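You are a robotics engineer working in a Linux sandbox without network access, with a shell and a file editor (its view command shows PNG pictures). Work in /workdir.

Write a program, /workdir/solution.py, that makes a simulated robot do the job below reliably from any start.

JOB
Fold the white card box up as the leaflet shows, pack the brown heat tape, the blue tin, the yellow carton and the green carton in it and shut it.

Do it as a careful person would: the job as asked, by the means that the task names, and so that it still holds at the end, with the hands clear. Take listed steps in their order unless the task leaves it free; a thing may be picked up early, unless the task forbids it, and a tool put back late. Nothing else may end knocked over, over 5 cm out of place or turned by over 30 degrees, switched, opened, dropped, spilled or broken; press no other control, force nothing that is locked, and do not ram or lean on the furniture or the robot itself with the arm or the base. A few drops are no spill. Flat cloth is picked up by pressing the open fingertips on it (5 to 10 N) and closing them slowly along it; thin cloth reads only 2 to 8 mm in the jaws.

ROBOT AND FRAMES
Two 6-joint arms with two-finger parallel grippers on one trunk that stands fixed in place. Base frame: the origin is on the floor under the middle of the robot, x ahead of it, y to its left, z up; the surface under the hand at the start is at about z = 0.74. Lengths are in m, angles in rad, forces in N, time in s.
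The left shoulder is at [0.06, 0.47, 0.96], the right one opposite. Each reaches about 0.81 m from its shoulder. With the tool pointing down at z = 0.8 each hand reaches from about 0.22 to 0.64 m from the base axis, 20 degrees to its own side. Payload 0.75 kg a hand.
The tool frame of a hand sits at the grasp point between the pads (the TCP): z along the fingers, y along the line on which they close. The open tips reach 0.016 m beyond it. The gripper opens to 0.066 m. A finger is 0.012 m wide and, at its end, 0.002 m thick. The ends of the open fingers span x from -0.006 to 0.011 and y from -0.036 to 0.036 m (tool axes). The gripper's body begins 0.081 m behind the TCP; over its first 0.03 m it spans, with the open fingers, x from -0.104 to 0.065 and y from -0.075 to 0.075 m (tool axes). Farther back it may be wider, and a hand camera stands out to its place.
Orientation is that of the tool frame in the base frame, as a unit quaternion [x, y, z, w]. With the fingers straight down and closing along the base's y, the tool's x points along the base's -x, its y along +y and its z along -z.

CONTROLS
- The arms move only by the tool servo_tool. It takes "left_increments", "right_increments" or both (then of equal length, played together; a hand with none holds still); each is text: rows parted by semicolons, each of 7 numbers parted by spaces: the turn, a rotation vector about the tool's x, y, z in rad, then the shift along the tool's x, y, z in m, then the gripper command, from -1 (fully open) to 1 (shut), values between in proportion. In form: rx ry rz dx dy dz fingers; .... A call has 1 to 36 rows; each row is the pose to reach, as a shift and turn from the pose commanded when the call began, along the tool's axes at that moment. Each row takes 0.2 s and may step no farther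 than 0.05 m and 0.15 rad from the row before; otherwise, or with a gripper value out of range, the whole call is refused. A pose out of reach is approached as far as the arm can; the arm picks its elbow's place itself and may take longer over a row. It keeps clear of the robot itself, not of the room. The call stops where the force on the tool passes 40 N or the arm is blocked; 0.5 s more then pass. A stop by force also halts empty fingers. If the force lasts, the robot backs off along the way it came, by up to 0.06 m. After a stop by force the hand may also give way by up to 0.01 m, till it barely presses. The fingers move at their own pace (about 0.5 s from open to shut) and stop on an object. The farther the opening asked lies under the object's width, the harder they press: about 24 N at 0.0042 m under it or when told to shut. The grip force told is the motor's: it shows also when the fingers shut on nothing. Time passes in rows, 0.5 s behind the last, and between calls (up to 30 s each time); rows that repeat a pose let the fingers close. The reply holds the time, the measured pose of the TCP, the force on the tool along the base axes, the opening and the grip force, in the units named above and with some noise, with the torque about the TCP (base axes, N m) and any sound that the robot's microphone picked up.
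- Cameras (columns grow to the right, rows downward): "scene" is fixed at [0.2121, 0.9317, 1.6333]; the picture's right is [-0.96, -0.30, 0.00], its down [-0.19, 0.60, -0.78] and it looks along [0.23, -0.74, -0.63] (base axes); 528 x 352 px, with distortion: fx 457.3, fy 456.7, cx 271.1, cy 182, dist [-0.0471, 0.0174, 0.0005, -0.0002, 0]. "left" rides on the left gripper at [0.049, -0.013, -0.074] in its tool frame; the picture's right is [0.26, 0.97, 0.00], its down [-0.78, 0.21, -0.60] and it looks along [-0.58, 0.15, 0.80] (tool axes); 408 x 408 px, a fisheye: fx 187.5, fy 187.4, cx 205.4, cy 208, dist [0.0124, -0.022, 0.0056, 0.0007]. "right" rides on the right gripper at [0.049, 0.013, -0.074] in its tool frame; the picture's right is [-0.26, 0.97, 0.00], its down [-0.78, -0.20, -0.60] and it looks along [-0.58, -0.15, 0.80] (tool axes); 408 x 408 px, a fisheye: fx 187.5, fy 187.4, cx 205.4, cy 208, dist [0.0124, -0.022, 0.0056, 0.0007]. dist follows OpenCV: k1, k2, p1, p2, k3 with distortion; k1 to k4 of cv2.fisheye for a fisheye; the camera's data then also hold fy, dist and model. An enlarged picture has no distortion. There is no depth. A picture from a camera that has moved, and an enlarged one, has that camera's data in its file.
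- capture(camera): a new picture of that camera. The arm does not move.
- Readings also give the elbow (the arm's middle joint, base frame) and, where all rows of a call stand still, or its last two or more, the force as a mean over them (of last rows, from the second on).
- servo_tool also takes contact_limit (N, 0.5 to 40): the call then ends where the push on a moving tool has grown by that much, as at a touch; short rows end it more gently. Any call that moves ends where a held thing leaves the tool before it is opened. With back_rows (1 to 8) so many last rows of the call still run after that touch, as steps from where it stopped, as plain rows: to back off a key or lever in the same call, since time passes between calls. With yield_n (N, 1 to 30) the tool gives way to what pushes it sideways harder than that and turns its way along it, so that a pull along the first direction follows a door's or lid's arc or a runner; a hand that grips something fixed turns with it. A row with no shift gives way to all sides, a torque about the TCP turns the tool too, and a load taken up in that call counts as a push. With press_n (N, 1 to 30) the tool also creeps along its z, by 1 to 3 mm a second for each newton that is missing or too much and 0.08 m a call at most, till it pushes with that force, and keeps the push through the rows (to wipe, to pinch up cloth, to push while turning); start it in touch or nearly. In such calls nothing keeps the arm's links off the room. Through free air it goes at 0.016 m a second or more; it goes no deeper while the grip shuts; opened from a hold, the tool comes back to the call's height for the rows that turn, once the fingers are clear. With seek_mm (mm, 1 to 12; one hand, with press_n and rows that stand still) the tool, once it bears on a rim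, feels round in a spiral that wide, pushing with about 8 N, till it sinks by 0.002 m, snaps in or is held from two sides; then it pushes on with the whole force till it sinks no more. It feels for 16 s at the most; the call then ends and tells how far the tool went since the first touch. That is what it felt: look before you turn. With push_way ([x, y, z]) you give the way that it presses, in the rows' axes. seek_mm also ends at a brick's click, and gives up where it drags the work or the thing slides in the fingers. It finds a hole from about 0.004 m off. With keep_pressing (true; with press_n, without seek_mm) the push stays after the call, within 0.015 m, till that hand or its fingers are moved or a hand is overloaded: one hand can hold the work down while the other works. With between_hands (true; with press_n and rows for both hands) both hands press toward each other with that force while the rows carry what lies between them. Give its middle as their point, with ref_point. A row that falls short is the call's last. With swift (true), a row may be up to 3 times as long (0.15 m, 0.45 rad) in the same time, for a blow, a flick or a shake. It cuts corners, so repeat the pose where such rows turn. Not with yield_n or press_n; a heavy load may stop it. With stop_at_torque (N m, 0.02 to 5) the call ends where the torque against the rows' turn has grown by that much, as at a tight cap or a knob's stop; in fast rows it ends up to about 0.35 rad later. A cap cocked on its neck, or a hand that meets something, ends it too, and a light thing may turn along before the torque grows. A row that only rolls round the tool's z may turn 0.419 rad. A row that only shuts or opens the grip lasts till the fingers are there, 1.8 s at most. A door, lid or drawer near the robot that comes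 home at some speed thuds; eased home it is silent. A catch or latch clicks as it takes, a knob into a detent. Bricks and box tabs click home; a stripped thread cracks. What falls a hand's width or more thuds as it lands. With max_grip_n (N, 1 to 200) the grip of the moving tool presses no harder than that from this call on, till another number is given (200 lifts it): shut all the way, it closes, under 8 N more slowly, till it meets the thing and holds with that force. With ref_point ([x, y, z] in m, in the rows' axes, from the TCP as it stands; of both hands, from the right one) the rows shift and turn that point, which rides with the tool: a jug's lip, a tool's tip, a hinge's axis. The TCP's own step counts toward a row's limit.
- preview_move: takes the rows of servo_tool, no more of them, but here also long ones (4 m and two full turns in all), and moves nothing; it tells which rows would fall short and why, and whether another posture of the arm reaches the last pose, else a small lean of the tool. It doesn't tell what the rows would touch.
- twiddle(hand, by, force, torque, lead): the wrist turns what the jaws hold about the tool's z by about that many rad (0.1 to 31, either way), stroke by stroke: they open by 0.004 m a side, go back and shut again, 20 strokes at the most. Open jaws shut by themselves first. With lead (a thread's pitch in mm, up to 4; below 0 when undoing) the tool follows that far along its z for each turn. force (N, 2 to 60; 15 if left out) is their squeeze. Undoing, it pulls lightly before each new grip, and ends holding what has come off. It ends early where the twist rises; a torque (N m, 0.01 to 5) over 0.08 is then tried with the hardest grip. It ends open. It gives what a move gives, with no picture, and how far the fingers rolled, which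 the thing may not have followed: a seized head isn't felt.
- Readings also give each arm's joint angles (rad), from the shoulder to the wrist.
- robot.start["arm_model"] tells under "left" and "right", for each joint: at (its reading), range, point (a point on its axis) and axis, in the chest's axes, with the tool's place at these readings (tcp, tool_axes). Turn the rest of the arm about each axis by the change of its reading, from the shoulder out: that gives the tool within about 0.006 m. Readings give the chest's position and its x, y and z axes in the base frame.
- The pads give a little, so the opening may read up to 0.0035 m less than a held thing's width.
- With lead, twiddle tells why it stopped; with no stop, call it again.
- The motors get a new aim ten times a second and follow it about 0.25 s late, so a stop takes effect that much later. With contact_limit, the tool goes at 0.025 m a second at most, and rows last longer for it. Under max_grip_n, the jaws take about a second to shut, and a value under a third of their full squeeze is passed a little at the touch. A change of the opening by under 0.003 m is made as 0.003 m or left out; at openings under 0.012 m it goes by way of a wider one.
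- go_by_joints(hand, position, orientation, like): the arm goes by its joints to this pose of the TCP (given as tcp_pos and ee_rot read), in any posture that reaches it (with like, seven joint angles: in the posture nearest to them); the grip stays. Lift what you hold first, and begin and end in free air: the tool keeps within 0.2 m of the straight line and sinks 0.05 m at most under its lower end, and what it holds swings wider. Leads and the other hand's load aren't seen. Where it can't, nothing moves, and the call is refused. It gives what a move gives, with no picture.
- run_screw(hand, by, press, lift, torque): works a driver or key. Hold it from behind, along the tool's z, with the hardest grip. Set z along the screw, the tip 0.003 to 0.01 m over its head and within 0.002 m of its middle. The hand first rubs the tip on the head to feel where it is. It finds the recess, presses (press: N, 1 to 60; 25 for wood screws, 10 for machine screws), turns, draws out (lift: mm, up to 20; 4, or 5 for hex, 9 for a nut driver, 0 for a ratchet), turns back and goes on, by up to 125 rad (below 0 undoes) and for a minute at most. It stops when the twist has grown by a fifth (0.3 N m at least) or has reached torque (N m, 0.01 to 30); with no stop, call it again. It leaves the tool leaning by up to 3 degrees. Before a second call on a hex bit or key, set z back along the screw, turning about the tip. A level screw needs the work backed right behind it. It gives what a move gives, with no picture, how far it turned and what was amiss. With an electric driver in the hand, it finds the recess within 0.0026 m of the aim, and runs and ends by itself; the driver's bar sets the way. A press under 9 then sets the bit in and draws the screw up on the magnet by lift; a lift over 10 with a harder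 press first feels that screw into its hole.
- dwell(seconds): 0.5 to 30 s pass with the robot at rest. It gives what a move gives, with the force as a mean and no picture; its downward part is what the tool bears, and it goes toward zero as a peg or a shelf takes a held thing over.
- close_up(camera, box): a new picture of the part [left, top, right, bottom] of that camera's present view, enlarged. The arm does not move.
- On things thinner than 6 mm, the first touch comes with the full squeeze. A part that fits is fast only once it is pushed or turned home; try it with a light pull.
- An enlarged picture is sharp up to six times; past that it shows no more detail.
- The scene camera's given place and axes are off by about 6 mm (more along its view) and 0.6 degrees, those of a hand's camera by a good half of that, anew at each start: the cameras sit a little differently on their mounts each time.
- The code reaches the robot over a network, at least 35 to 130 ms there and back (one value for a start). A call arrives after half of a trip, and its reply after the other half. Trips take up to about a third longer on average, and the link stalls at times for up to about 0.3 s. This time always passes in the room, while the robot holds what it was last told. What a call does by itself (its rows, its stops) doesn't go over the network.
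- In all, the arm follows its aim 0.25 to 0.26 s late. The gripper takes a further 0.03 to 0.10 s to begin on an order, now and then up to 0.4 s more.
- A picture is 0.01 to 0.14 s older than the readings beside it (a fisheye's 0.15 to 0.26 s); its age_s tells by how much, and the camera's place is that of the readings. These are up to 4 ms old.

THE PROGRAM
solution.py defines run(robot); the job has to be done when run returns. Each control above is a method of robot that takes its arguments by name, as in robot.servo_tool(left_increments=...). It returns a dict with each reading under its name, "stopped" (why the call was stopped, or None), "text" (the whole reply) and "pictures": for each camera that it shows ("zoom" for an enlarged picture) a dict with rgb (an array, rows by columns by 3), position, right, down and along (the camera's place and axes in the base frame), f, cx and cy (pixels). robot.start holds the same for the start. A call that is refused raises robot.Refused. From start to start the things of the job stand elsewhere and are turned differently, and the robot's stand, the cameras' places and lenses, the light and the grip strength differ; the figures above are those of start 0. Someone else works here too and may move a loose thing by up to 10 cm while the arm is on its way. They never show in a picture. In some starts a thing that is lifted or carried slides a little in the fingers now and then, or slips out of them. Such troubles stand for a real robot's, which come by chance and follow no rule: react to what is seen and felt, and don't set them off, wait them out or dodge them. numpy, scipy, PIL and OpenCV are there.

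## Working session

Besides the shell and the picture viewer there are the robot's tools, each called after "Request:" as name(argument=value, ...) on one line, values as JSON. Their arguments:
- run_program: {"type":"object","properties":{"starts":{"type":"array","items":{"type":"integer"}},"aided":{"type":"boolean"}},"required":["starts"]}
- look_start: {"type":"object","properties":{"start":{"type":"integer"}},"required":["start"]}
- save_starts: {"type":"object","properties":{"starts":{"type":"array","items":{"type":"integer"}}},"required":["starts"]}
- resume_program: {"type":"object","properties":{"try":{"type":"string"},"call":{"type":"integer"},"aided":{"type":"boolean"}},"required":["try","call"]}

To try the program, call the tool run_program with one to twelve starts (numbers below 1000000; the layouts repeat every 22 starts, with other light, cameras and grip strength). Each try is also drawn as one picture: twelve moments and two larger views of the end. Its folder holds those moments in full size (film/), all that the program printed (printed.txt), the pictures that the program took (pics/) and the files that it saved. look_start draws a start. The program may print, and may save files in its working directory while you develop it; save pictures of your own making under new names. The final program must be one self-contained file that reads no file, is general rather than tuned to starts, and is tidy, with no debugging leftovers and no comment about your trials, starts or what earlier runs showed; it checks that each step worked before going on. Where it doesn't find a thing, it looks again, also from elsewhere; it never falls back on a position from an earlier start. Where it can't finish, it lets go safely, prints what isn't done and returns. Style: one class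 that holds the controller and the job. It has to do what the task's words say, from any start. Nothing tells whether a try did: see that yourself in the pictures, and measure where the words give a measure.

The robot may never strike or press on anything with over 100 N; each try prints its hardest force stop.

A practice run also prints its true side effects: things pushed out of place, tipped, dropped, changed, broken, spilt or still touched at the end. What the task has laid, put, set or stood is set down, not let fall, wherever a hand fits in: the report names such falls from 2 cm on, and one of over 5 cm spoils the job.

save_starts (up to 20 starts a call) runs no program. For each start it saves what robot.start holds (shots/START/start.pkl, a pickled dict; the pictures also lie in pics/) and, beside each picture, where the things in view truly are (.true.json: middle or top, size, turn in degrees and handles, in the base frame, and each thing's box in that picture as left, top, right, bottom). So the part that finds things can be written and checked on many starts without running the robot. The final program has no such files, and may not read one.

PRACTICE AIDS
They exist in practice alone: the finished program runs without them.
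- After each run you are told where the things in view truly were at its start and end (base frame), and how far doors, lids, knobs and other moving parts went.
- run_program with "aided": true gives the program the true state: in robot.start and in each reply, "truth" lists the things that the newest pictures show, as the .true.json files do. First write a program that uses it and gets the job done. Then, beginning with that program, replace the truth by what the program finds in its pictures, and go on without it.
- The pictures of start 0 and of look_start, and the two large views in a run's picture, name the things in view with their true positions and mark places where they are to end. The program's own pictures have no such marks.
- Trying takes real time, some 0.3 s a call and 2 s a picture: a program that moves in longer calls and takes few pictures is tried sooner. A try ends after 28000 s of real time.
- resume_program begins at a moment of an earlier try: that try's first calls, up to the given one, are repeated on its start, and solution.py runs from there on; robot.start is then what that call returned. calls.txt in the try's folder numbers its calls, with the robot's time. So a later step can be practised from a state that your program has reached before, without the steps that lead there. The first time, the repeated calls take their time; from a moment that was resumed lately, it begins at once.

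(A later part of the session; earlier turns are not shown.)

```bash
cd /workdir; cat src/b_ctrl.py | sed -n 1,270p
```

```text
# ---------------------------------------------------------------- what is estimated from pictures

def make_state():
    """Slots of the estimated state, and the spread of each before anything is seen."""
    spreads = {'box': [0.5, 0.5, 0.2 * MM, 0.1 * DEG, 0.1 * DEG, 3], 'folds': [0.3 * DEG] * len(PANELS.names),
               'jitter': [0.3 * MM] * 3 + [0.08 * DEG] * 3}
    for hand in HANDS:
        spreads[hand] = [0.8 * DEG] * 3 + [1.8 * DEG] * 3 + [4 * MM] * 3 + [0.2 * DEG] * 3 + [2 * MM] * 2
        spreads[hand + ' mount'] = [3.5 * MM] * 3 + [0.35 * DEG] * 3
    ends = np.cumsum([len(s) for s in spreads.values()])
    slots = {name: np.arange(end - len(s), end) for (name, s), end in zip(spreads.items(), ends)}
    return slots, np.concatenate(list(spreads.values()))


SLOT, SPREAD = make_state()


def nudged(T, by):
    return pose(turn(by[3:]) @ T[:3, :3], T[:3, 3] + by[:3])


class Trouble(Exception):
    """Something that the job cannot get past."""


class Setback(Trouble):
    """Something after which the step can be tried again."""


class BoxPacker:
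    def __init__(self, robot):
        self.robot = robot
        start = robot.start
        chest = pose(Rotation.from_matrix(np.array(start['chest axes']).T).as_matrix(), start['chest position'])
        self.arm = {h: make_arm(start['arm_model'][h], chest) for h in HANDS}
        self.x, self.cov = np.zeros(len(SPREAD)), np.diag(SPREAD ** 2)
        self.x[SLOT['box'][[0, 1, 5]]] = 0.38, 0.06, -0.1
        self.q, self.opening, self.aim, self.plan, self.asked = {}, {}, {}, {}, {}
        self.sense, self.rested, self.trim, self.push, self.parking, self.parked = {}, {}, {}, {}, {}, {}
        self.white, self.items, self.heard, self.locked = dict.fromkeys(HANDS, 0), make_items(), '', ()
        self.place, self.carrying, self.free_x, self.interrupted = None, False, 0.56, set()
        self.take(start)
        self.mount = {}
        for h in HANDS:
            self.start_from_rest(h)
            self.mount[h] = inv(self.aim[h]) @ make_view(start['pictures'][h]).told
            self.parking[h] = self.joints_for(h, pose(self.leaning(h, 0), (0.38, 0.04 + SIDE[h] * 0.37, TABLE_Z + 0.15)))

    # ------------------------------------------------------------ kinematics with the estimated errors

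    def take(self, reply):
        """Keep a reply; the joint angles are refined with the steadier reading of the tool."""
        self.reply = self.listen(reply)
        for h in HANDS:
            told = pose(Rotation.from_quat(reply[h + '_ee_rot']).as_matrix(), reply[h + '_tcp_pos'])
            self.q[h] = self.joints_near(h, told, np.array(reply[h + '_joint angles'])[JOINTS])
            self.opening[h] = max(reply[h + '_grip_width'], 0)

    def listen(self, reply):
        self.heard += ' '.join(re.findall(r'heard:(.*)', reply.get('text', '')))
        return reply

    def joints_near(self, hand, told, q):
        T, J, _ = forward(self.arm[hand], q)
        weight = np.array([1 / (0.2 * MM)] * 3 + [1 / (0.06 * DEG)] * 3) ** 2
        return q + np.linalg.solve(J.T @ (J * weight[:, None]) + np.eye(6) / (0.06 * DEG) ** 2, J.T @ (weight * gap(T, told)))

    def true_tool(self, hand, q, x=None):
        errors = (self.x if x is None else x)[SLOT[hand]]
        T, J, points = forward(self.arm[hand], q + errors[:6])
        T[:3, 3] += errors[6:9] + errors[12] * unit(points[2] - points[1]) + errors[13] * unit(points[4] - points[2])
        return about(np.array([0.35, 0, TABLE_Z]), errors[9:12], 1) @ T, J

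    def tool(self, hand):
        return self.true_tool(hand, self.q[hand])[0]

    def solve(self, hand, target, q):
        """Joint angles near q that truly put the tool there, or None."""
        low, high = self.arm[hand].limits.T + np.array([[0.025], [-0.025]])
        low[2] = 0.3
        for _ in range(30):
            T, J = self.true_tool(hand, q)
            miss = gap(T, target)
            if np.abs(miss).max() < 3e-5:
                return q
            step = J.T @ np.linalg.solve(J @ J.T + 1e-5 * np.eye(6), miss)
            q = np.clip(q + step / max(1, np.abs(step).max() / 0.3), low, high)
        return q if np.abs(miss).max() < 1e-3 else None

    # ------------------------------------------------------------ moving

    def route(self, hand, stops, speed, q=None):
        """Rows (joint angles, opening, push) through stops of (pose, opening, push); None if one is out of reach."""
        q = self.plan[hand] if q is None else q
        last, rows = (self.true_tool(hand, q)[0], self.asked[hand], self.push[hand]), []
        for stop in stops:
            g = gap(last[0], stop[0])
            n = int(np.ceil(max(np.linalg.norm(g[:3]) / (0.2 * speed), np.linalg.norm(g[3:]) / min(0.12, 1.2 * speed), 1e-3)))
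            for t in np.arange(1, n + 1) / n:
                q = self.solve(hand, blend(last[0], stop[0], t), q)
                if q is None:
                    return None
                rows.append((q, (1 - t) * last[1] + t * stop[1], (1 - t) * last[2] + t * stop[2]))
            last = stop
        return rows

    def move(self, speed=0.06, hold=0, grip=None, braced=False, firm=False, **stops):
        """Lead each named hand through its stops: a pose, or (pose, opening), or (pose, opening, push in N).

        With braced, the other hand, which holds the box down, leans against the sideways part of the push.
        With firm, the shoulder's friction adds to a downward push and never takes from it."""
        routes = {}
        for h, path in stops.items():
            full, opening = [], self.asked[h]
            for stop in path if isinstance(path, list) else [path]:
                stop = stop if isinstance(stop, tuple) else (stop,)
                opening = stop[1] if len(stop) > 1 and stop[1] is not None else opening
                full.append((stop[0], opening, np.asarray(stop[2], float) if len(stop) > 2 else np.zeros(3)))
            routes[h] = self.route(h, full, speed)
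            if routes[h] is None:
                raise Setback(f'the {h} hand cannot reach a place')
        if braced:
            other = OTHER[h]
            routes[other] = [(self.plan[other], self.asked[other], np.r_[-0.6 * push[:2], self.push[other][2]])
                             for _, _, push in routes[h]]
        self.play(routes, hold, firm, grip)

    def play(self, routes, hold=0, firm=False, grip=None):
        """Send rows to the arms, each aim leading its plan by what the joints will give to sag, friction and push."""
        grip = grip or (ITEM_GRIP if self.carrying else 200)
        count = max(len(rows) for rows in routes.values())
        aims = {}
        for h, rows in routes.items():
            aims[h] = []
            for q, opening, push in rows + rows[-1:] * (count - len(rows)):
                bend = forward(self.arm[h], q)[1][:3].T @ push / STIFFNESS
                travel = q + bend / 4 - self.rested[h]
                moving = np.abs(travel) > 0.06 * DEG
                self.sense[h] = np.where(moving, np.sign(travel), self.sense[h])
                self.rested[h] = self.rested[h] + moving * travel
                if firm and push[2] < 0:
                    self.sense[h][1] = np.sign(forward(self.arm[h], q)[1][2, 1] * push[2])
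                lead = servo_lag(self.arm[h], q, self.sense[h]) + bend + self.trim[h]
                aims[h].append((forward(self.arm[h], q + lead)[0], opening))
            self.plan[h], self.asked[h], self.push[h] = rows[-1]
        steps, last = [], {h: self.aim[h] for h in aims}
        for k in range(count):
            sizes = [np.linalg.norm(gap(last[h], aims[h][k][0]).reshape(2, 3), axis=1) / (0.048, 0.145) for h in aims]
            n = max(1, int(np.ceil(np.max(sizes))))
            steps += [{h: (blend(last[h], aims[h][k][0], (i + 1) / n), aims[h][k][1]) for h in aims} for i in range(n)]
            last = {h: aims[h][k][0] for h in aims}
        steps += steps[-1:] * hold
        while steps:
            text, part = {}, steps[:36]
            for h in part[0]:
                rows = [(inv(self.aim[h]) @ step[h][0], 1 - 2 * np.clip(step[h][1] / JAW_MAX, 0, 1)) for step in part]
                text[h + '_increments'] = '; '.join(' '.join('%.6f' % v for v in (*rotvec(D), *D[:3, 3], shut)) for D, shut in rows)
            self.take(self.robot.servo_tool(**text, max_grip_n=grip))
            self.aim.update({h: T for h, (T, _) in part[-1].items()})
            self.after_call(aims)
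            why, steps = self.reply['stopped'], steps[36:]
            short = re.search(r'row (\d+).*short by', self.reply['text'])
            if why and 'left the tool' in why and not self.carrying:
                idle = {h: (self.aim[h], self.asked[h]) for h in HANDS}
                steps = [{**idle, **step} for step in part[int(re.search(r'row (\d+)', why)[1]) - 1:] + steps]
                self.aim = {h: forward(self.arm[h], self.q[h])[0] for h in HANDS}
                steps.insert(0, {h: (blend(self.aim[h], T, 0.5), opening) for h, (T, opening) in steps[0].items()})
            elif why or short:
                aim = {**self.aim, **{h: T for h, (T, _) in part[int(short[1]) - 1].items()}} if not why else {}
                for h in HANDS:
                    self.start_from_rest(h)
                self.aim.update(aim)
                self.interrupted = set(HANDS)
                raise Setback(why or 'a move fell short')

    def start_from_rest(self, hand):
        self.aim[hand] = forward(self.arm[hand], self.q[hand])[0]
        self.plan[hand], self.rested[hand], self.asked[hand] = self.q[hand], self.q[hand], self.opening[hand]
        self.sense[hand], self.trim[hand], self.push[hand] = np.zeros(6), np.zeros(6), np.zeros(3)

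    def after_call(self, aims):
        pass

    def joints_for(self, hand, target):
        """The joint angles for a pose with the elbow up and the wrist bent the usual way, or None."""
        wrist = apply(target, -0.2 * Z) - self.arm[hand].point[1]
        waist = self.arm[hand].at[0] + np.sign(self.arm[hand].axis[0, 2]) * wrap(
            np.arctan2(wrist[1], wrist[0]) - np.arctan2(*(self.arm[hand].point[4] - self.arm[hand].point[1])[1::-1]))
        for swing, roll in ((0, 0), (0, 2), (0, -2), (1.3, 0), (-1.3, 0), (1.3, -2), (-1.3, 2), (2.3, -2), (-2.3, 2)):
            q = self.solve(hand, target, np.array([waist, 0.5, 1.4, swing, 1.0, roll]))
            if q is not None and q[4] > 0:
                return q
        return None

    def travel(self, hand, stops, hold=0):
        """Swing a hand through free air by its joints, through stops of (pose, opening)."""
        q, opening, rows, self.trim[hand] = self.plan[hand], self.asked[hand], [], np.zeros(6)
        for target, width in stops:
            end = self.joints_for(hand, target)
            if end is None:
                raise Setback(f'the {hand} hand cannot reach a place')
            shifted = np.linalg.norm(gap(self.true_tool(hand, q)[0], target)[:3])
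            n = int(np.ceil(max(shifted / 0.04, np.abs(end - q).max() / 0.12, 1e-3)))
            rows += [(q + t * (end - q), opening + t * (width - opening), np.zeros(3)) for t in np.arange(1, n + 1) / n]
            q, opening = end, width
        self.play({hand: rows}, hold)

    def miss(self, hand):
        """Shift from where the fingertips are planned to be to where they are."""
        return apply(self.tool(hand), TIP) - apply(self.true_tool(hand, self.plan[hand])[0], TIP)

    def follow(self, hand, stops, **options):
        """Lead a hand against a load, and learn on the way what its joints lack of the plan."""
        for k in range(0, len(stops), 3):
            self.move(hold=1, **options, **{hand: stops[k:k + 3]})
            self.trim[hand] += 0.8 * np.clip(self.plan[hand] - self.q[hand], -1.5 * DEG, 1.5 * DEG)
            self.note('follow', hand)

    def settle(self, *hands, within=0.8 * MM, tries=2, hold=1):
        """In free air: learn what the joints still lack of the plan, and make it up."""
        for _ in range(tries):
            off = [h for h in hands if np.linalg.norm(self.miss(h)) > within]
            if not off:
                return
            for h in off:
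                lack = self.plan[h] - self.q[h]
                sense = np.where(np.abs(lack) > 0.06 * DEG, np.sign(lack), self.sense[h])
                self.trim[h] += np.clip(lack, -DEG, DEG)
                self.sense[h] = sense
            self.play({h: [(self.plan[h], self.asked[h], self.push[h])] for h in off}, hold)

    # ------------------------------------------------------------ seeing

    def box(self, x=None):
        b = (self.x if x is None else x)[SLOT['box']]
        return pose(turn(Z * b[5]) @ turn((b[3], b[4], 0)), (b[0], b[1], TABLE_Z + CARD / 2 + b[2]))

    def frames(self):
        return panel_frames(self.box(), self.x[SLOT['folds']])

    def fold(self, name):
        """A crease's angle in degrees."""
        return self.x[SLOT['folds'][PANELS.index[name]]] / DEG

    def loosen(self, slots, spread):
        self.cov[slots, slots] += np.square(spread)

    def forget(self, slots, value, spread):
        slots = np.atleast_1d(slots)
        self.cov[slots, :] = self.cov[:, slots] = 0
        self.x[slots], self.cov[slots, slots] = value, np.square(spread)

    def expect(self, name, angle, spread):
        self.forget(SLOT['folds'][PANELS.index[name]], angle * DEG, spread * DEG)

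    def camera(self, view, x=None):
        x = self.x if x is None else x
        mount = nudged(self.mount[view.hand], x[SLOT[view.hand + ' mount']])
        return nudged(self.true_tool(view.hand, view.q, x)[0], x[SLOT['jitter']]) @ mount

    def slopes(self, function, slots):
        """How a pose that depends on the state shifts and turns with these slots."""
        T, slopes = function(self.x), np.zeros((6, len(self.x)))
        for i in slots:
            x = self.x.copy()
            x[i] += 1e-5
            slopes[:, i] = gap(T, function(x)) / 1e-5
        return slopes
```

```bash
cd /workdir; cat src/b_ctrl.py | sed -n 270,530p; cat src/dev.py
```

```text
        return slopes

    def picture(self, hand):
        return self.prepare(hand, self.listen(self.robot.capture(camera=hand))['pictures'][hand])

    def prepare(self, hand, picture):
        self.forget(SLOT['jitter'], 0, SPREAD[SLOT['jitter']])
        view = make_view(picture)
        view.hand, view.q = hand, self.joints_near(hand, view.told @ inv(self.mount[hand]), self.q[hand])
        logs = cv2.GaussianBlur(np.log(view.rgb.astype(np.float32) + 6), (0, 0), 0.8)
        view.tint = logs[..., :2] - logs[..., 1:]
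        view.card = cv2.GaussianBlur(np.log(view.rgb[..., 2].astype(np.float32) + 15), (0, 0), 0.7)
        view.mask = self.hand_mask(view, self.camera(view))
        view.free = (view.mask == 0) & shows(view, np.indices(view.mask.shape)[::-1].transpose(1, 2, 0))
        return view

    def refine(self, measure, rounds):
        """Fold a picture into the state. measure(cov) gives offsets in pixels, their slopes and their weights."""
        prior, information, cov = self.x.copy(), np.linalg.inv(self.cov), self.cov
        for k in range(rounds):
            offsets, J, weights, reach = measure(cov, k)
            step = np.zeros(len(prior))
            for _ in range(4):
                scale = np.maximum(reach / 4, 0.5)
                w = weights / (1 + ((offsets - J @ step) / scale) ** 2) / (1.5 * scale) ** 2
                H = information + J.T @ (J * w[:, None])
                step = np.linalg.solve(H, J.T @ (w * offsets) + information @ (prior - self.x))
            self.x = self.x + step
            cov = 0.3 * cov + 0.7 * np.linalg.inv(H)
        self.cov = np.linalg.inv(H)
        return offsets - J @ step, weights

    def fit_fingers(self, hand, view):
        """Find where the hand's camera sits from the outline of its own fingertips."""
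        slots = SLOT[hand + ' mount']
        points, directions = finger_rims(self.opening[hand])
        dark = cv2.GaussianBlur(-view.rgb.mean(2).astype(np.float32), (0, 0), 0.8)

        def measure(cov, k):
            mount = nudged(self.mount[hand], self.x[slots])
            pixels, G = project_with_slope(view, mount, points)
            t = np.einsum('nij,nj->ni', G, directions)
            normals = t[:, ::-1] * (1, -1) / np.linalg.norm(t, axis=1)[:, None]
            reach = np.full(len(points), (36, 24, 16, 10, 6, 4, 3)[k])
            offsets, depth = find_falls(dark, pixels, normals, reach, 12)
            g = np.einsum('ni,nij->nj', normals, G)
            J = np.zeros((len(points), len(self.x)))
            J[:, slots] = np.c_[-g, np.cross(g, points - mount[:3, 3])]
            return offsets, J, (depth > 0) * 1.0, reach

        rest, used = self.refine(measure, 7)
        return np.mean((np.abs(rest) < 1) & (used > 0))

    def hand_mask(self, view, camera):
        """Where the fingers and the other dark parts of the robot cover the picture."""
        mask = cv2.morphologyEx((view.rgb.max(2) < 60).astype(np.uint8), cv2.MORPH_OPEN, np.ones((9, 9)))
        for hand in HANDS:
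            tool = self.true_tool(hand, view.q if hand == view.hand else self.q[hand])[0]
            for side in (1, -1):
                rings = apply(tool, finger_corners(side, self.opening[hand])).reshape(4, 4, 3)
                for a, b in zip(rings, rings[1:]):
                    for t in np.linspace(0, 0.75, 4):
                        corners = np.r_[a + t * (b - a), a + (t + 0.25) * (b - a)]
                        if apply(inv(camera), corners)[:, 2].min() > 0:
                            pixels = np.clip(project(view, camera, corners), -2000, 2000).astype(np.int32)
                            cv2.fillConvexPoly(mask, cv2.convexHull(pixels), 1)
        return cv2.dilate(mask, np.ones((7, 7))).astype(np.float32)

    def rim_pixels(self, view, camera, frames, only=None):
        """The outlines that the picture should show, each with its normal and that normal's slope in space."""
        points, along, outward, panel, faint = seen_rims(frames, camera[:3, 3], only)
        pixels, G = project_with_slope(view, camera, points)
        t = np.einsum('nij,nj->ni', G, along)
        normals = unit(t[:, ::-1] * (1, -1))
        normals *= np.sign((normals * np.einsum('nij,nj->ni', G, outward)).sum(1))[:, None]
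        keep = shows(view, pixels)
        if keep.any():
            keep &= sample(view.mask, pixels) == 0
        weight = np.minimum(1, np.linalg.norm(t, axis=1) * 4 * MM / 3) * np.where(faint, 0.4, 1)
        rims = dict(points=points, pixels=pixels, normals=normals, panel=panel, faint=faint, weight=weight,
                    slope=np.einsum('ni,nij->nj', normals, G))
        return SimpleNamespace(**{name: values[keep] for name, values in rims.items()})

    def search_box(self, view, within, only):
        """The pose on the table, this near to the last known one, where the outline of these panels fits the picture best."""
        camera, cell, half = self.camera(view), 3 * MM, 170
        eye = camera[:3, 3]
        _, pixels, free = plan_view(view, camera, np.r_[eye[:2], TABLE_Z], half, cell)
        slope = np.stack(np.gradient(sample(-view.tint.sum(2), pixels))[::-1], -1) * free[..., None]
        slope = cv2.GaussianBlur(slope / (np.linalg.norm(slope, axis=-1, keepdims=True) + 0.04), (0, 0), 1.3)
        slope[[0, -1]] = slope[:, [0, -1]] = 0
        best = self.box()
        for within in (within, 20 * MM):
            step = max(within / 36, cell)
            shifts = np.mgrid[-within:within:step, -within:within:step].reshape(2, -1).T
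            shifts, turned, found = shifts[np.linalg.norm(shifts, axis=1) < within], min(5 * within, 50 * DEG), []
            for yaw in np.arange(-turned, turned, 2 * DEG):
                box = about(best[:3, 3], Z, yaw) @ best
                points, _, outward, _, faint = seen_rims(panel_frames(box, self.x[SLOT['folds']]), eye, only)
                scale = (eye[2] - TABLE_Z) / np.maximum(eye[2] - points[:, 2], MM)
                flat, beyond = (cast(p, eye, TABLE_Z) for p in (points, points + MM * outward))
                keep = ~faint & (scale < 3)
                cells = ((flat - eye[:2])[keep, None] + scale[keep, None, None] * shifts) / cell + half
                scores = np.einsum('nsi,ni->s', sample(slope, cells), unit(flat - beyond)[keep]) if keep.any() else np.zeros(1)
                found.append((scores.max(), shift((*shifts[scores.argmax()], 0)) @ box))
            best = max(found, key=lambda f: f[0])[1]
        return best

    def fit_box(self, view, only=None, guess=None, rounds=8):
        """Fit the box's outlines to a picture, starting from a guessed pose; gives the share of them that was found."""
        own = np.r_[SLOT[view.hand], SLOT[view.hand + ' mount'], SLOT['jitter']]
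        eye_slopes = self.slopes(lambda x: self.camera(view, x), own)
        box_slopes = self.slopes(self.box, SLOT['box'])
        first_camera = self.camera(view)

        def measure(cov, k):
            camera, frames = self.camera(view), self.frames()
            rims = view.rims = self.rim_pixels(view, camera, frames, only)
            if not len(rims.points):
                return np.zeros(0), np.zeros((0, len(self.x))), np.zeros(0), np.zeros(0)
            g = rims.slope
            J = np.c_[-g, np.cross(g, rims.points - camera[:3, 3])] @ eye_slopes
            J -= np.c_[-g, np.cross(g, rims.points - frames[0, :3, 3])] @ box_slopes
            hinges = np.einsum('nij,nj->ni', frames[:, :3, :3], PANELS.axis)
            pivots = np.einsum('nij,nj->ni', frames[:, :3, :3], PANELS.pivot) + frames[:, :3, 3]
            levers = np.cross(hinges, rims.points[:, None] - pivots)
            J[:, SLOT['folds']] = (levers * g[:, None]).sum(2) * PANELS.moved_by[rims.panel]
            if guess is not None and k < 3:
                aimed = project(view, first_camera, apply(guess @ inv(frames[0]), rims.points))
                return ((aimed - rims.pixels) * rims.normals).sum(1), J, rims.weight * 10, np.full(len(J), 600)
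            reach = np.clip(2.5 * np.sqrt(((J @ cov) * J).sum(1)), 2, 25)
            if guess is not None:
                reach = np.maximum(reach, 14 * 0.7 ** (k - 3))
            offsets, depth = find_falls(view.card, rims.pixels, rims.normals, reach, 0.08, rims.faint)
            found = rims.pixels + rims.normals * offsets[:, None]
            return offsets, J, rims.weight * ((depth > 0) & shows(view, found) & (sample(view.mask, found) == 0)), reach

        rest, used = self.refine(measure, rounds + 4 * (guess is not None))
        view.hit = (np.abs(rest) < 1) & (used > 0)
        return view.hit @ view.rims.weight / (view.rims.weight.sum() + 3)

    def scan_folds(self, view, creases, shapes, within, reach):
        """Take for some creases those of the given angles at which the picture best shows the panels that hang on them."""
        slots, camera, folds = SLOT['folds'][creases], self.camera(view), self.x[SLOT['folds']].copy()
        moved = PANELS.moved_by[:, creases[0]] > 0
        white = np.clip(1.5 - np.abs(view.tint - self.white[view.hand]).max(2) / 0.12, -1, 1)
        white *= view.free * (1 - silhouette(view, camera, self.frames(), ~moved))
        odd = (shapes - self.x[slots]) / np.maximum(np.sqrt(self.cov[slots, slots]), 2 * DEG)
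        likely = np.abs(odd).max(1) < np.abs(odd).max(1).min() + within
        shapes, scores = shapes[likely], -2 * np.log1p(odd[likely] ** 2).sum(1)
        for k, folds[creases] in enumerate(shapes):
            frames = panel_frames(self.box(), folds)
            rims = self.rim_pixels(view, camera, frames, moved)
            scores[k] += 0.01 * (white * silhouette(view, camera, frames, moved)).sum()
            if len(rims.points):
                offsets, depth = find_falls(view.card, rims.pixels, rims.normals, reach, 0.06, rims.faint)
                scores[k] += rims.weight @ (np.minimum(depth / 0.2, 1) * np.exp(-(offsets / (0.6 * reach)) ** 2) - 0.3)
        self.forget(slots, shapes[scores.argmax()], 2.5 * DEG)

    def look(self, hand, slid=3 * MM, far=45 * MM, least=0.5):
        """Take a picture and learn from it where the box is now, and the angles that are in doubt.

        If the fit is poor, the box may have slid as far as `far`, or the panels that fit worst may stand otherwise."""
        view, before = self.picture(hand), (self.x, self.cov)

        def fitted(slid, bent=None):
            self.x, self.cov = before[0].copy(), before[1].copy()
            if bent is not None:
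                self.loosen(SLOT['folds'][bent], 12 * DEG)
            share = self.locate(view, slid)
            seen, found = (np.bincount(view.rims.panel, view.rims.weight * hit, len(PANELS.names)) for hit in (1, view.hit))
            amiss = (seen > 6) & (found < 0.3 * seen) & ~np.isin(PANELS.names, ('base', *self.locked))
            return SimpleNamespace(share=share, found=found.sum(), slid=slid, x=self.x, cov=self.cov, amiss=amiss)

        def better(fit, other, by):
            return other if other.share > fit.share + by and (other.found > fit.found + 3 or fit.share < 0.4) else fit

        fit = fitted(slid)
        if far and fit.share < 0.78:
            fit = better(fit, fitted(far), 0.08)
        if far and fit.amiss.any():
            fit = better(fit, fitted(fit.slid, fit.amiss), 0.03)
        self.share = fit.share
        if fit.share < least:
            self.x, self.cov = before
            raise Setback('the box is not where it was')
        self.x, self.cov = fit.x, fit.cov
        for item in self.items:
            if item.in_box is not None:
                item.pose = self.box() @ item.in_box
        return view

    def locate(self, view, slid):
        """Fit the box to a picture after it may have slid so far; gives the share of its outlines that was found."""
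        self.loosen(SLOT['box'][[0, 1, 5]], min(slid, 0.1) * np.array([1, 1, 8]))
        doubtful, front, lid = self.doubtful(), [PANELS.index[name] for name in FRONT], [PANELS.index['back'], PANELS.index['lid']]
        doubtful[front[1:]] |= doubtful[front].any()
        if slid > 30 * MM:
            expected, spreads = self.x[SLOT['folds']], np.sqrt(np.diag(self.cov)[SLOT['folds']])
            known = PANELS.moved_by @ self.doubtful(10) == 0
            guess = self.search_box(view, slid, known)
            self.x[SLOT['box'][[0, 1, 5]]] = *guess[:2, 3], rotvec(guess)[2]
            self.fit_box(view, known, guess)
            self.forget(SLOT['folds'][doubtful], expected[doubtful], spreads[doubtful])
        rough = self.x.copy(), self.cov.copy()
        if doubtful.any():
            may_be_hidden = doubtful[front[0]] & np.isin(PANELS.names, ('base', 'front ear+', 'front ear-'))
            self.fit_box(view, (PANELS.moved_by @ doubtful == 0) & ~may_be_hidden)
            if doubtful[front].any():
                self.scan_folds(view, front, FRONT_SHAPES, 2.5, 5)
            if doubtful[lid].all():
                self.scan_folds(view, lid, LID_SHAPES, 2.5, 6)
            for i in np.flatnonzero(self.doubtful()):
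                least = -75 if 'ear' in PANELS.names[i] else 0
                self.scan_folds(view, [i], np.arange(least, 130, 1.5)[:, None] * DEG, np.inf, 2.5)
            angles, (self.x, self.cov) = self.x[SLOT['folds'][doubtful]], rough
            self.forget(SLOT['folds'][doubtful], angles, 2.5 * DEG)
        return self.fit_box(view)

    def doubtful(self, spread=3.5):
        return np.diag(self.cov)[SLOT['folds']] > (spread * DEG) ** 2

    def learn_white(self, view):
        """The tint that the card has in this camera."""
        u, v = np.meshgrid(np.linspace(-0.07, 0.07, 15), np.linspace(-0.22, 0.05, 28))
        pixels = project(view, self.camera(view), apply(self.box(), np.c_[u.ravel(), v.ravel(), 0 * u.ravel()]))
        self.white[view.hand] = np.median(sample(view.tint, pixels)[shows(view, pixels) & (sample(view.mask, pixels) == 0)], 0)

    def see_item(self, view, item, centre, span):
        """The pose of a thing that lies level with this point and near it, and how well its colour fills its outline."""
        camera = self.camera(view)
        colour = np.clip(item.colour(*(view.tint - self.white[view.hand]).transpose(2, 0, 1)) / 0.05, -1, 1).astype(np.float32)
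        place, top = shift(centre), centre[2] + ITEM_HEIGHT
        for cell, span, turns in ((3 * MM, span, np.arange(0, 180, 15)), (MM, 12 * MM, np.arange(-90, 90, 6)),
                                  (0.6 * MM, 3 * MM, np.arange(-6, 7, 1.5))):
            half = int(0.06 / cell)
            grid, pixels, free = plan_view(view, camera, np.r_[place[:2, 3], top], int(span / cell) + half, cell)
            image, found = np.where(free & (grid[..., 0] > TABLE_NEAR), sample(colour, pixels), -0.7 if cell > 2 * MM else 0), []
            for angle in [0] if item.round else turns * DEG:
                turned = place @ pose(turn(Z * angle))
                corners = np.r_[item_corners(item, turned), item_corners(item, turned, ITEM_HEIGHT)]
                cells = (cast(corners, camera[:3, 3], top) - place[:2, 3]) / cell + half
                inside = np.zeros((2 * half + 1,) * 2, np.uint8)
                cv2.fillConvexPoly(inside, cv2.convexHull(np.round(16 * cells).astype(np.int32)), 1, shift=4)
                around = cv2.dilate(inside, np.ones((2 * int(7 * MM / cell) + 1,) * 2)) - inside
                kernel = -1.0 * around / around.sum()
                if item.hole:
                    hole = cv2.circle(np.zeros_like(inside), (half, half), round(item.hole / 2 / cell), 1, -1)
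                    cv2.circle(inside, (half, half), round((item.hole + 6 * MM) / 2 / cell), 0, -1)
                    kernel = 0.7 * kernel - 0.5 * hole / hole.sum()
                kernel += inside / inside.sum()
                score, where = best_match(image, kernel)
                found.append((score, pose(turned[:3, :3], grid[where] - ITEM_HEIGHT * Z), kernel))
            _, place, kernel = max(found, key=lambda f: f[0])
        return place, best_match(np.maximum(image, 0), kernel)[0]


# ================================================================ development only
import pickle, os, sys, traceback
np.set_printoptions(precision=1, suppress=True, linewidth=200, floatmode='fixed')
TRUE_NAMES = {'front wall': 'front', 'wall top': 'top', 'inner wall': 'inner', 'back wall': 'back', 'lid': 'lid', 'lid flap': 'flap',
              'left side': 'side+', 'right side': 'side-', 'left front ear': 'front ear+', 'right front ear': 'front ear-',
              'left back ear': 'back ear+', 'right back ear': 'back ear-', 'left lid wing': 'wing+', 'right lid wing': 'wing-'}
SNAPS, LOOKS, LOG = {}, [], []
HELP, PEEK = False, False


def log(*a):
    LOG.append(' '.join(map(str, a)))


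_print = print
def print(*a):
    log('PRINT', *a); _print(*a)


class Counter:
    def __init__(self, robot, n=0):
        self._r, self.n, self.last = robot, n, robot.start
        self.start, self.Refused = robot.start, robot.Refused

    def __getattr__(self, k):
        def f(**kw):
            self.n += 1
            self.last = getattr(self._r, k)(**kw)
            return self.last
        return f


class Dev(BoxPacker):
    verbose, stage = False, 0

    def truth(self):
        out = {}
        for t in self.robot.last.get('truth') or []:
            n = t['name'].replace('white card box ', '')
            if n in TRUE_NAMES: out[TRUE_NAMES[n]] = t['now']
            elif t['name'] == 'white card box': out['box'] = t
            else: out[t['name']] = t
        return out

    def note_drift(self, hand, off):
        if (off > (4 * MM, .7 * DEG)).any(): log('   #%d drift %s %.1f mm %.2f deg' % (self.robot.n, hand[0], off[0] / MM, off[1] / DEG))

    def picture(self, hand):
        self.view = BoxPacker.picture(self, hand)
        return self.view

    def look(self, hand, slid=3 * MM, far=45 * MM, least=0.5):
        before = pickle.dumps(self.state()); failed = None; who = sys._getframe(1).f_code.co_name
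        try: BoxPacker.look(self, hand, slid, far, least)
        except Setback as e: failed = e
        t, view, b = self.truth(), self.view, self.x[SLOT['box']]
        share = self.share
        LOOKS.append(dict(n=self.robot.n, who=who, hand=hand, slid=slid, far=far, least=least, state=before, truth=t))
        s = '#%d %s %s %.0f %.0f %.1f fit %.2f/%.0f' % (self.robot.n, who, hand[0], b[0] * 1000, b[1] * 1000, b[5] / DEG, share, view.rims.weight.sum())
        if 'box' in t:
            c = t['box']['centre']; yaw = wrap((t['box']['yaw'] - 180) * DEG)
            s += ' (T%+.0f %+.0f %+.0f%s)' % ((c[0] - b[0]) * 1000, (c[1] - b[1]) * 1000, (yaw - b[5]) / DEG, ' tilt %s' % t['box']['tilt'] if t['box']['tilt'] else '')
        bad = False
        for n in PANELS.names[1:]:
            a = t.get(n, self.fold(n)); said = self.__dict__.setdefault('said', {})
            off = n in t and abs(self.fold(n) - a) > 2.5
            if abs(a - said.get(n, 0)) > 1.4 or off:
                s += ' | %s %s%.0f' % (n, '%.0f/T' % self.fold(n) if off else '' if n in t else '~', a); said[n] = a
            if HELP and n in t and abs(self.fold(n) - a) > 4: self.expect(n, a, 1.5); bad = True
        log(s + (' FAILED' if failed else '')); self.snap()
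        if failed or bad: self.overlay(view, who)
        if failed and HELP and 'box' in t and np.linalg.norm(b[:2] - c[:2]) < .015 and slid < .03:
            for n in PANELS.names[1:]:
                if n in t: self.expect(n, t[n], 1)
            self.fit_box(view); failed = None
        if failed: raise failed
        return view

    def overlay(self, view, tag):
        im = cv2.resize(view.rgb[:, :, ::-1], None, fx=2, fy=2, interpolation=cv2.INTER_CUBIC)
        if hasattr(view, 'hit'):
            for p, hit in zip(view.rims.pixels, view.hit):
                cv2.circle(im, tuple(int(round((c + .5) * 2 - .5)) for c in p), 1, (0, 200, 0) if hit else (0, 0, 255), -1)
        cv2.imwrite('o%03d_%s.jpg' % (self.robot.n, tag), im)

    def peek(self, hand, tag):
        if not PEEK: return
        n0 = len(self.heard); self.listen(self.robot.capture(camera=hand)); tag += self.heard[n0:]; t = self.truth(); said = self.__dict__.setdefault('said', {}); s = ''
        for n in PANELS.names[1:]:
            if n in t and abs(t[n] - said.get(n, 0)) > 1.4: s += ' | %s %.0f' % (n, t[n]); said[n] = t[n]
        if 'box' in t:
            d = (t['box']['centre'][:2] - self.box()[:2, 3]) * 1000
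            s += ' (T%+.0f %+.0f%s)' % (*d, ' tilt %s' % t['box']['tilt'] if t['box']['tilt'] else '')
        log('  #%d %s%s' % (self.robot.n, tag, s)); self.snap()

    def tell(self, item, place, fill):
        t = self.truth().get(item.name); s = ''
        if t: s = ' (T%+.0f %+.0f %+.0f%s tilt %s)' % (*(t['centre'] - place[:3, 3] - .008 * Z) * 1000, '' if item.round else ' %+.0f' % (wrap(2 * (t['yaw'] * DEG - rotvec(place)[2])) / 2 / DEG), t['tilt'])
        log('  #%d %s %s %.0f %.0f fill %.2f%s box %s' % (self.robot.n, sys._getframe(1 + (sys._getframe(1).f_code.co_name == 'see_again')).f_code.co_name, item.name.split()[0], *place[:2, 3] * 1000, fill, s, apply(inv(self.box()), place[:3, 3])[:2] * 1000))

    def note_plan(self, item, p):
        log('  plan', item.name, p.hand, 'heading %.0f>%.0f lean %d>%d cost %.0f' % (p.heading / DEG, p.turned / DEG, p.lean, p.end, p.cost))

    def after_call(self, aims):
        self.snap()
        if self.verbose:
            B = self.box()
            log('  #%d' % self.robot.n, *['%s tip %s miss %s w %.1f/%.0fN F %s' % (h[0], apply(inv(B) @ self.tool(h), TIP) * 1000, B[:3, :3].T @ self.miss(h) * 1000, self.opening[h] * 1000, self.reply[h + '_grip_force'], B[:3, :3].T @ self.reply[h + '_force']) for h in aims])
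        for line in self.reply['text'].split('\n'):
            if any(w in line for w in ('sound', 'click', 'thud', 'heard', 'short')): log('  #%d' % self.robot.n, line[:200])
        if self.reply['stopped']: log('  #%d STOP' % self.robot.n, [f.name for f in traceback.extract_stack()][-5:-2], self.reply['stopped'][:100])

    def state(self):
        d = {k: v for k, v in self.__dict__.items() if k not in ('robot', 'view', 'reply', 'items')}
        d['reply'] = {k: v for k, v in self.reply.items() if k not in ('pictures', 'truth', 'arm_model')}
        d['items'] = [i.pose for i in self.items]; d['more'] = [(i.in_box, i.moves) for i in self.items]
        return d

    def snap(self):
        SNAPS[self.robot.n] = pickle.dumps((self.robot.n, self.state()))

    def save(self, tag):
        self.snap(); log('CHECKPOINT', tag, 'call', self.robot.n, 't', self.reply['time_s'])
        import zlib
        open('snaps.z', 'wb').write(zlib.compress(pickle.dumps((SNAPS, LOOKS)), 1)); open('log.txt', 'w').write('\n'.join(LOG) + '\n')

    @classmethod
    def load(cls, robot, n, d):
        self = cls.__new__(cls); self.interrupted = set(); self.locked = (*FRONT, 'front ear+', 'front ear-', 'side+', 'side-') if d.get('seated') else (); self.__dict__.update(d); self.robot = Counter(robot, n); self.items = make_items()
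        for i, p in zip(self.items, d['items']): i.pose = p
        for i, m in zip(self.items, d.get('more', [])): i.in_box, i.moves = m
        if d.get('seated'):
            for n in FRONT: self.expect(n, 89.5, .7)
            self.seated = False
        return self

    def note(self, tag, hand, expect=None):
        B = self.box()[:3, :3].T
        log('   #%d %s %s w %.1f%s/%.0fN miss %s F %s' % (self.robot.n, tag, hand[0], self.opening[hand] * 1000, '' if expect is None else '(%.1f)' % (expect * 1000), self.reply[hand + '_grip_force'], B @ self.miss(hand) * 1000, np.round(B @ self.reply[hand + '_force']).astype(int)))

    def go(self):
        self.do_job()


def run(robot):
    j = Dev.load(robot, *pickle.loads(CK)) if 'CK' in globals() else Dev(Counter(robot))
    try:
        job(j)
    except Exception as e:
        log(traceback.format_exc()[-900:]); print('FAIL stage', j.stage, repr(e))
    j.save('end')
```

```bash
cd /workdir; cat dev/t40.py; cat dev/sum.py; cat dev/pic.py; ls runs | tail -30
```

```text
exec(open('/workdir/dev/off.py').read())
for r in sys.argv[1:]:
    S,L,P=run_data(r)
    n0=[l['n'] for l in L if l['who']=='tuck_flap'][0]; print('==',r)
    for n in range(n0,n0+10):
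        if n not in S: continue
        j=restore(S[n]); B=j.box()
        print(n,*['%s tip %s miss %s w %.1f/%.1f %.0fN F %s'%(h[0],apply(inv(B)@j.tool(h),TIP)*1000,B[:3,:3].T@j.miss(h)*1000,j.opening[h]*1000,j.asked[h]*1000,j.reply[h+'_grip_force'],np.round(B[:3,:3].T@j.reply[h+'_force']).astype(int)) for h in HANDS])
"""sum.py RUN: anomalies per start"""
import sys,re,glob
for d in sorted(glob.glob('/workdir/runs/%s*'%sys.argv[1])):
    try: L=open(d+'/log.txt').read().split('\n')
    except Exception: print(d,'no log'); continue
    out=[]; strokes=[]; name=None
    for l in L:
        n=re.search(r'#(\d+)',l); n=n[1] if n else ''
        m=re.search(r'squeezed (\S+)',l)
        if m: name=m[1]
        if ' stroke ' in l and name:
            r=re.findall(r'\| (?:%s) (?:\S+/T|~)?(-?\d+)'%('top|inner' if name=='top' else re.escape(name)),l); strokes.append('%s%s'%(name.replace('side','s').replace('wing','w')+':',sum(map(int,r))))
        for nm,a,b in re.findall(r'\| ([a-z +-]+?) (-?\d+)/T(-?\d+)',l):
            if abs(int(a)-int(b))>5: out.append('#%s %s %s/T%s'%(n,nm,a,b))
        if 'FAILED' in l: out.append('#%s %s FAILED'%(n,l.split()[1]))
        if 'STOP' in l: out.append('#%s STOP %s %s'%(n,re.search(r"\[(.*?)\]",l)[1].replace("'",''),'40N' if '40 N' in l else l[-50:]))
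        if 'short by' in l: out.append('#%s short %s'%(n,l[l.index('(row'):][:90]))
        if 'thud' in l: out.append('#%s thud'%n)
        if 'drift' in l and float(l.split()[3])>6: out.append(l.strip())
        if 'tilt [' in l or re.search(r'tilt [1-9]\d',l): out.append('#%s tilt'%n)
        if 'CHECKPOINT' in l: out.append('<%s %s>'%(l.split()[-5],l.split()[-3]))
    pr=open(d+'/printed.txt').read().strip().replace('\n',' // ')
    print('==',d.split('/')[-1],'|',' '.join(strokes)); print('   ','; '.join(out)); 
    if pr: print('    PR:',re.sub(r'\(the readings.*?measured one','',pr)[:500])
"""pic.py run call... -> tmp/m.png montage of the pictures of these calls"""
import sys,glob,cv2,numpy as np
run=sys.argv[1]; d='/workdir/runs/'+run if '_start' in run else glob.glob('/workdir/runs/%s*'%run)[0]
calls=[int(l.split()[0]) for l in open(d+'/calls.txt') if l.split()[-1] in('capture','close_up')]
files=sorted(f for f in glob.glob(d+'/pics/*.png') if '/000_' not in f); P=dict(zip(calls[-len(files):],files))
ims=[]
for c in map(int,sys.argv[2:]):
    c=min(P,key=lambda k:abs(k-c)); im=cv2.imread(P[c]); s=560/im.shape[1]; im=cv2.resize(im,None,fx=s,fy=s,interpolation=cv2.INTER_CUBIC)
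    im=cv2.copyMakeBorder(im,0,560-im.shape[0],0,0,0); cv2.putText(im,str(c),(5,22),0,.8,(0,255,255),2); ims.append(im)
n=min(3,len(ims)) if len(ims)!=4 else 2
while len(ims)%n: ims.append(0*ims[0])
cv2.imwrite('/workdir/tmp/m.png',np.vstack([np.hstack(ims[i:i+n]) for i in range(0,len(ims),n)]))
080_start27
080_start28
080_start29
080_start31
080_start32
081_start29
082_start33
082_start34
082_start35
082_start36
082_start37
082_start38
082_start39
082_start41
082_start42
082_start43
082_start46
082_start47
083_start34
083_start35
083_start37
083_start38
083_start39
083_start43
083_start44
083_start45
083_start46
083_start48
083_start49
083_start50
```

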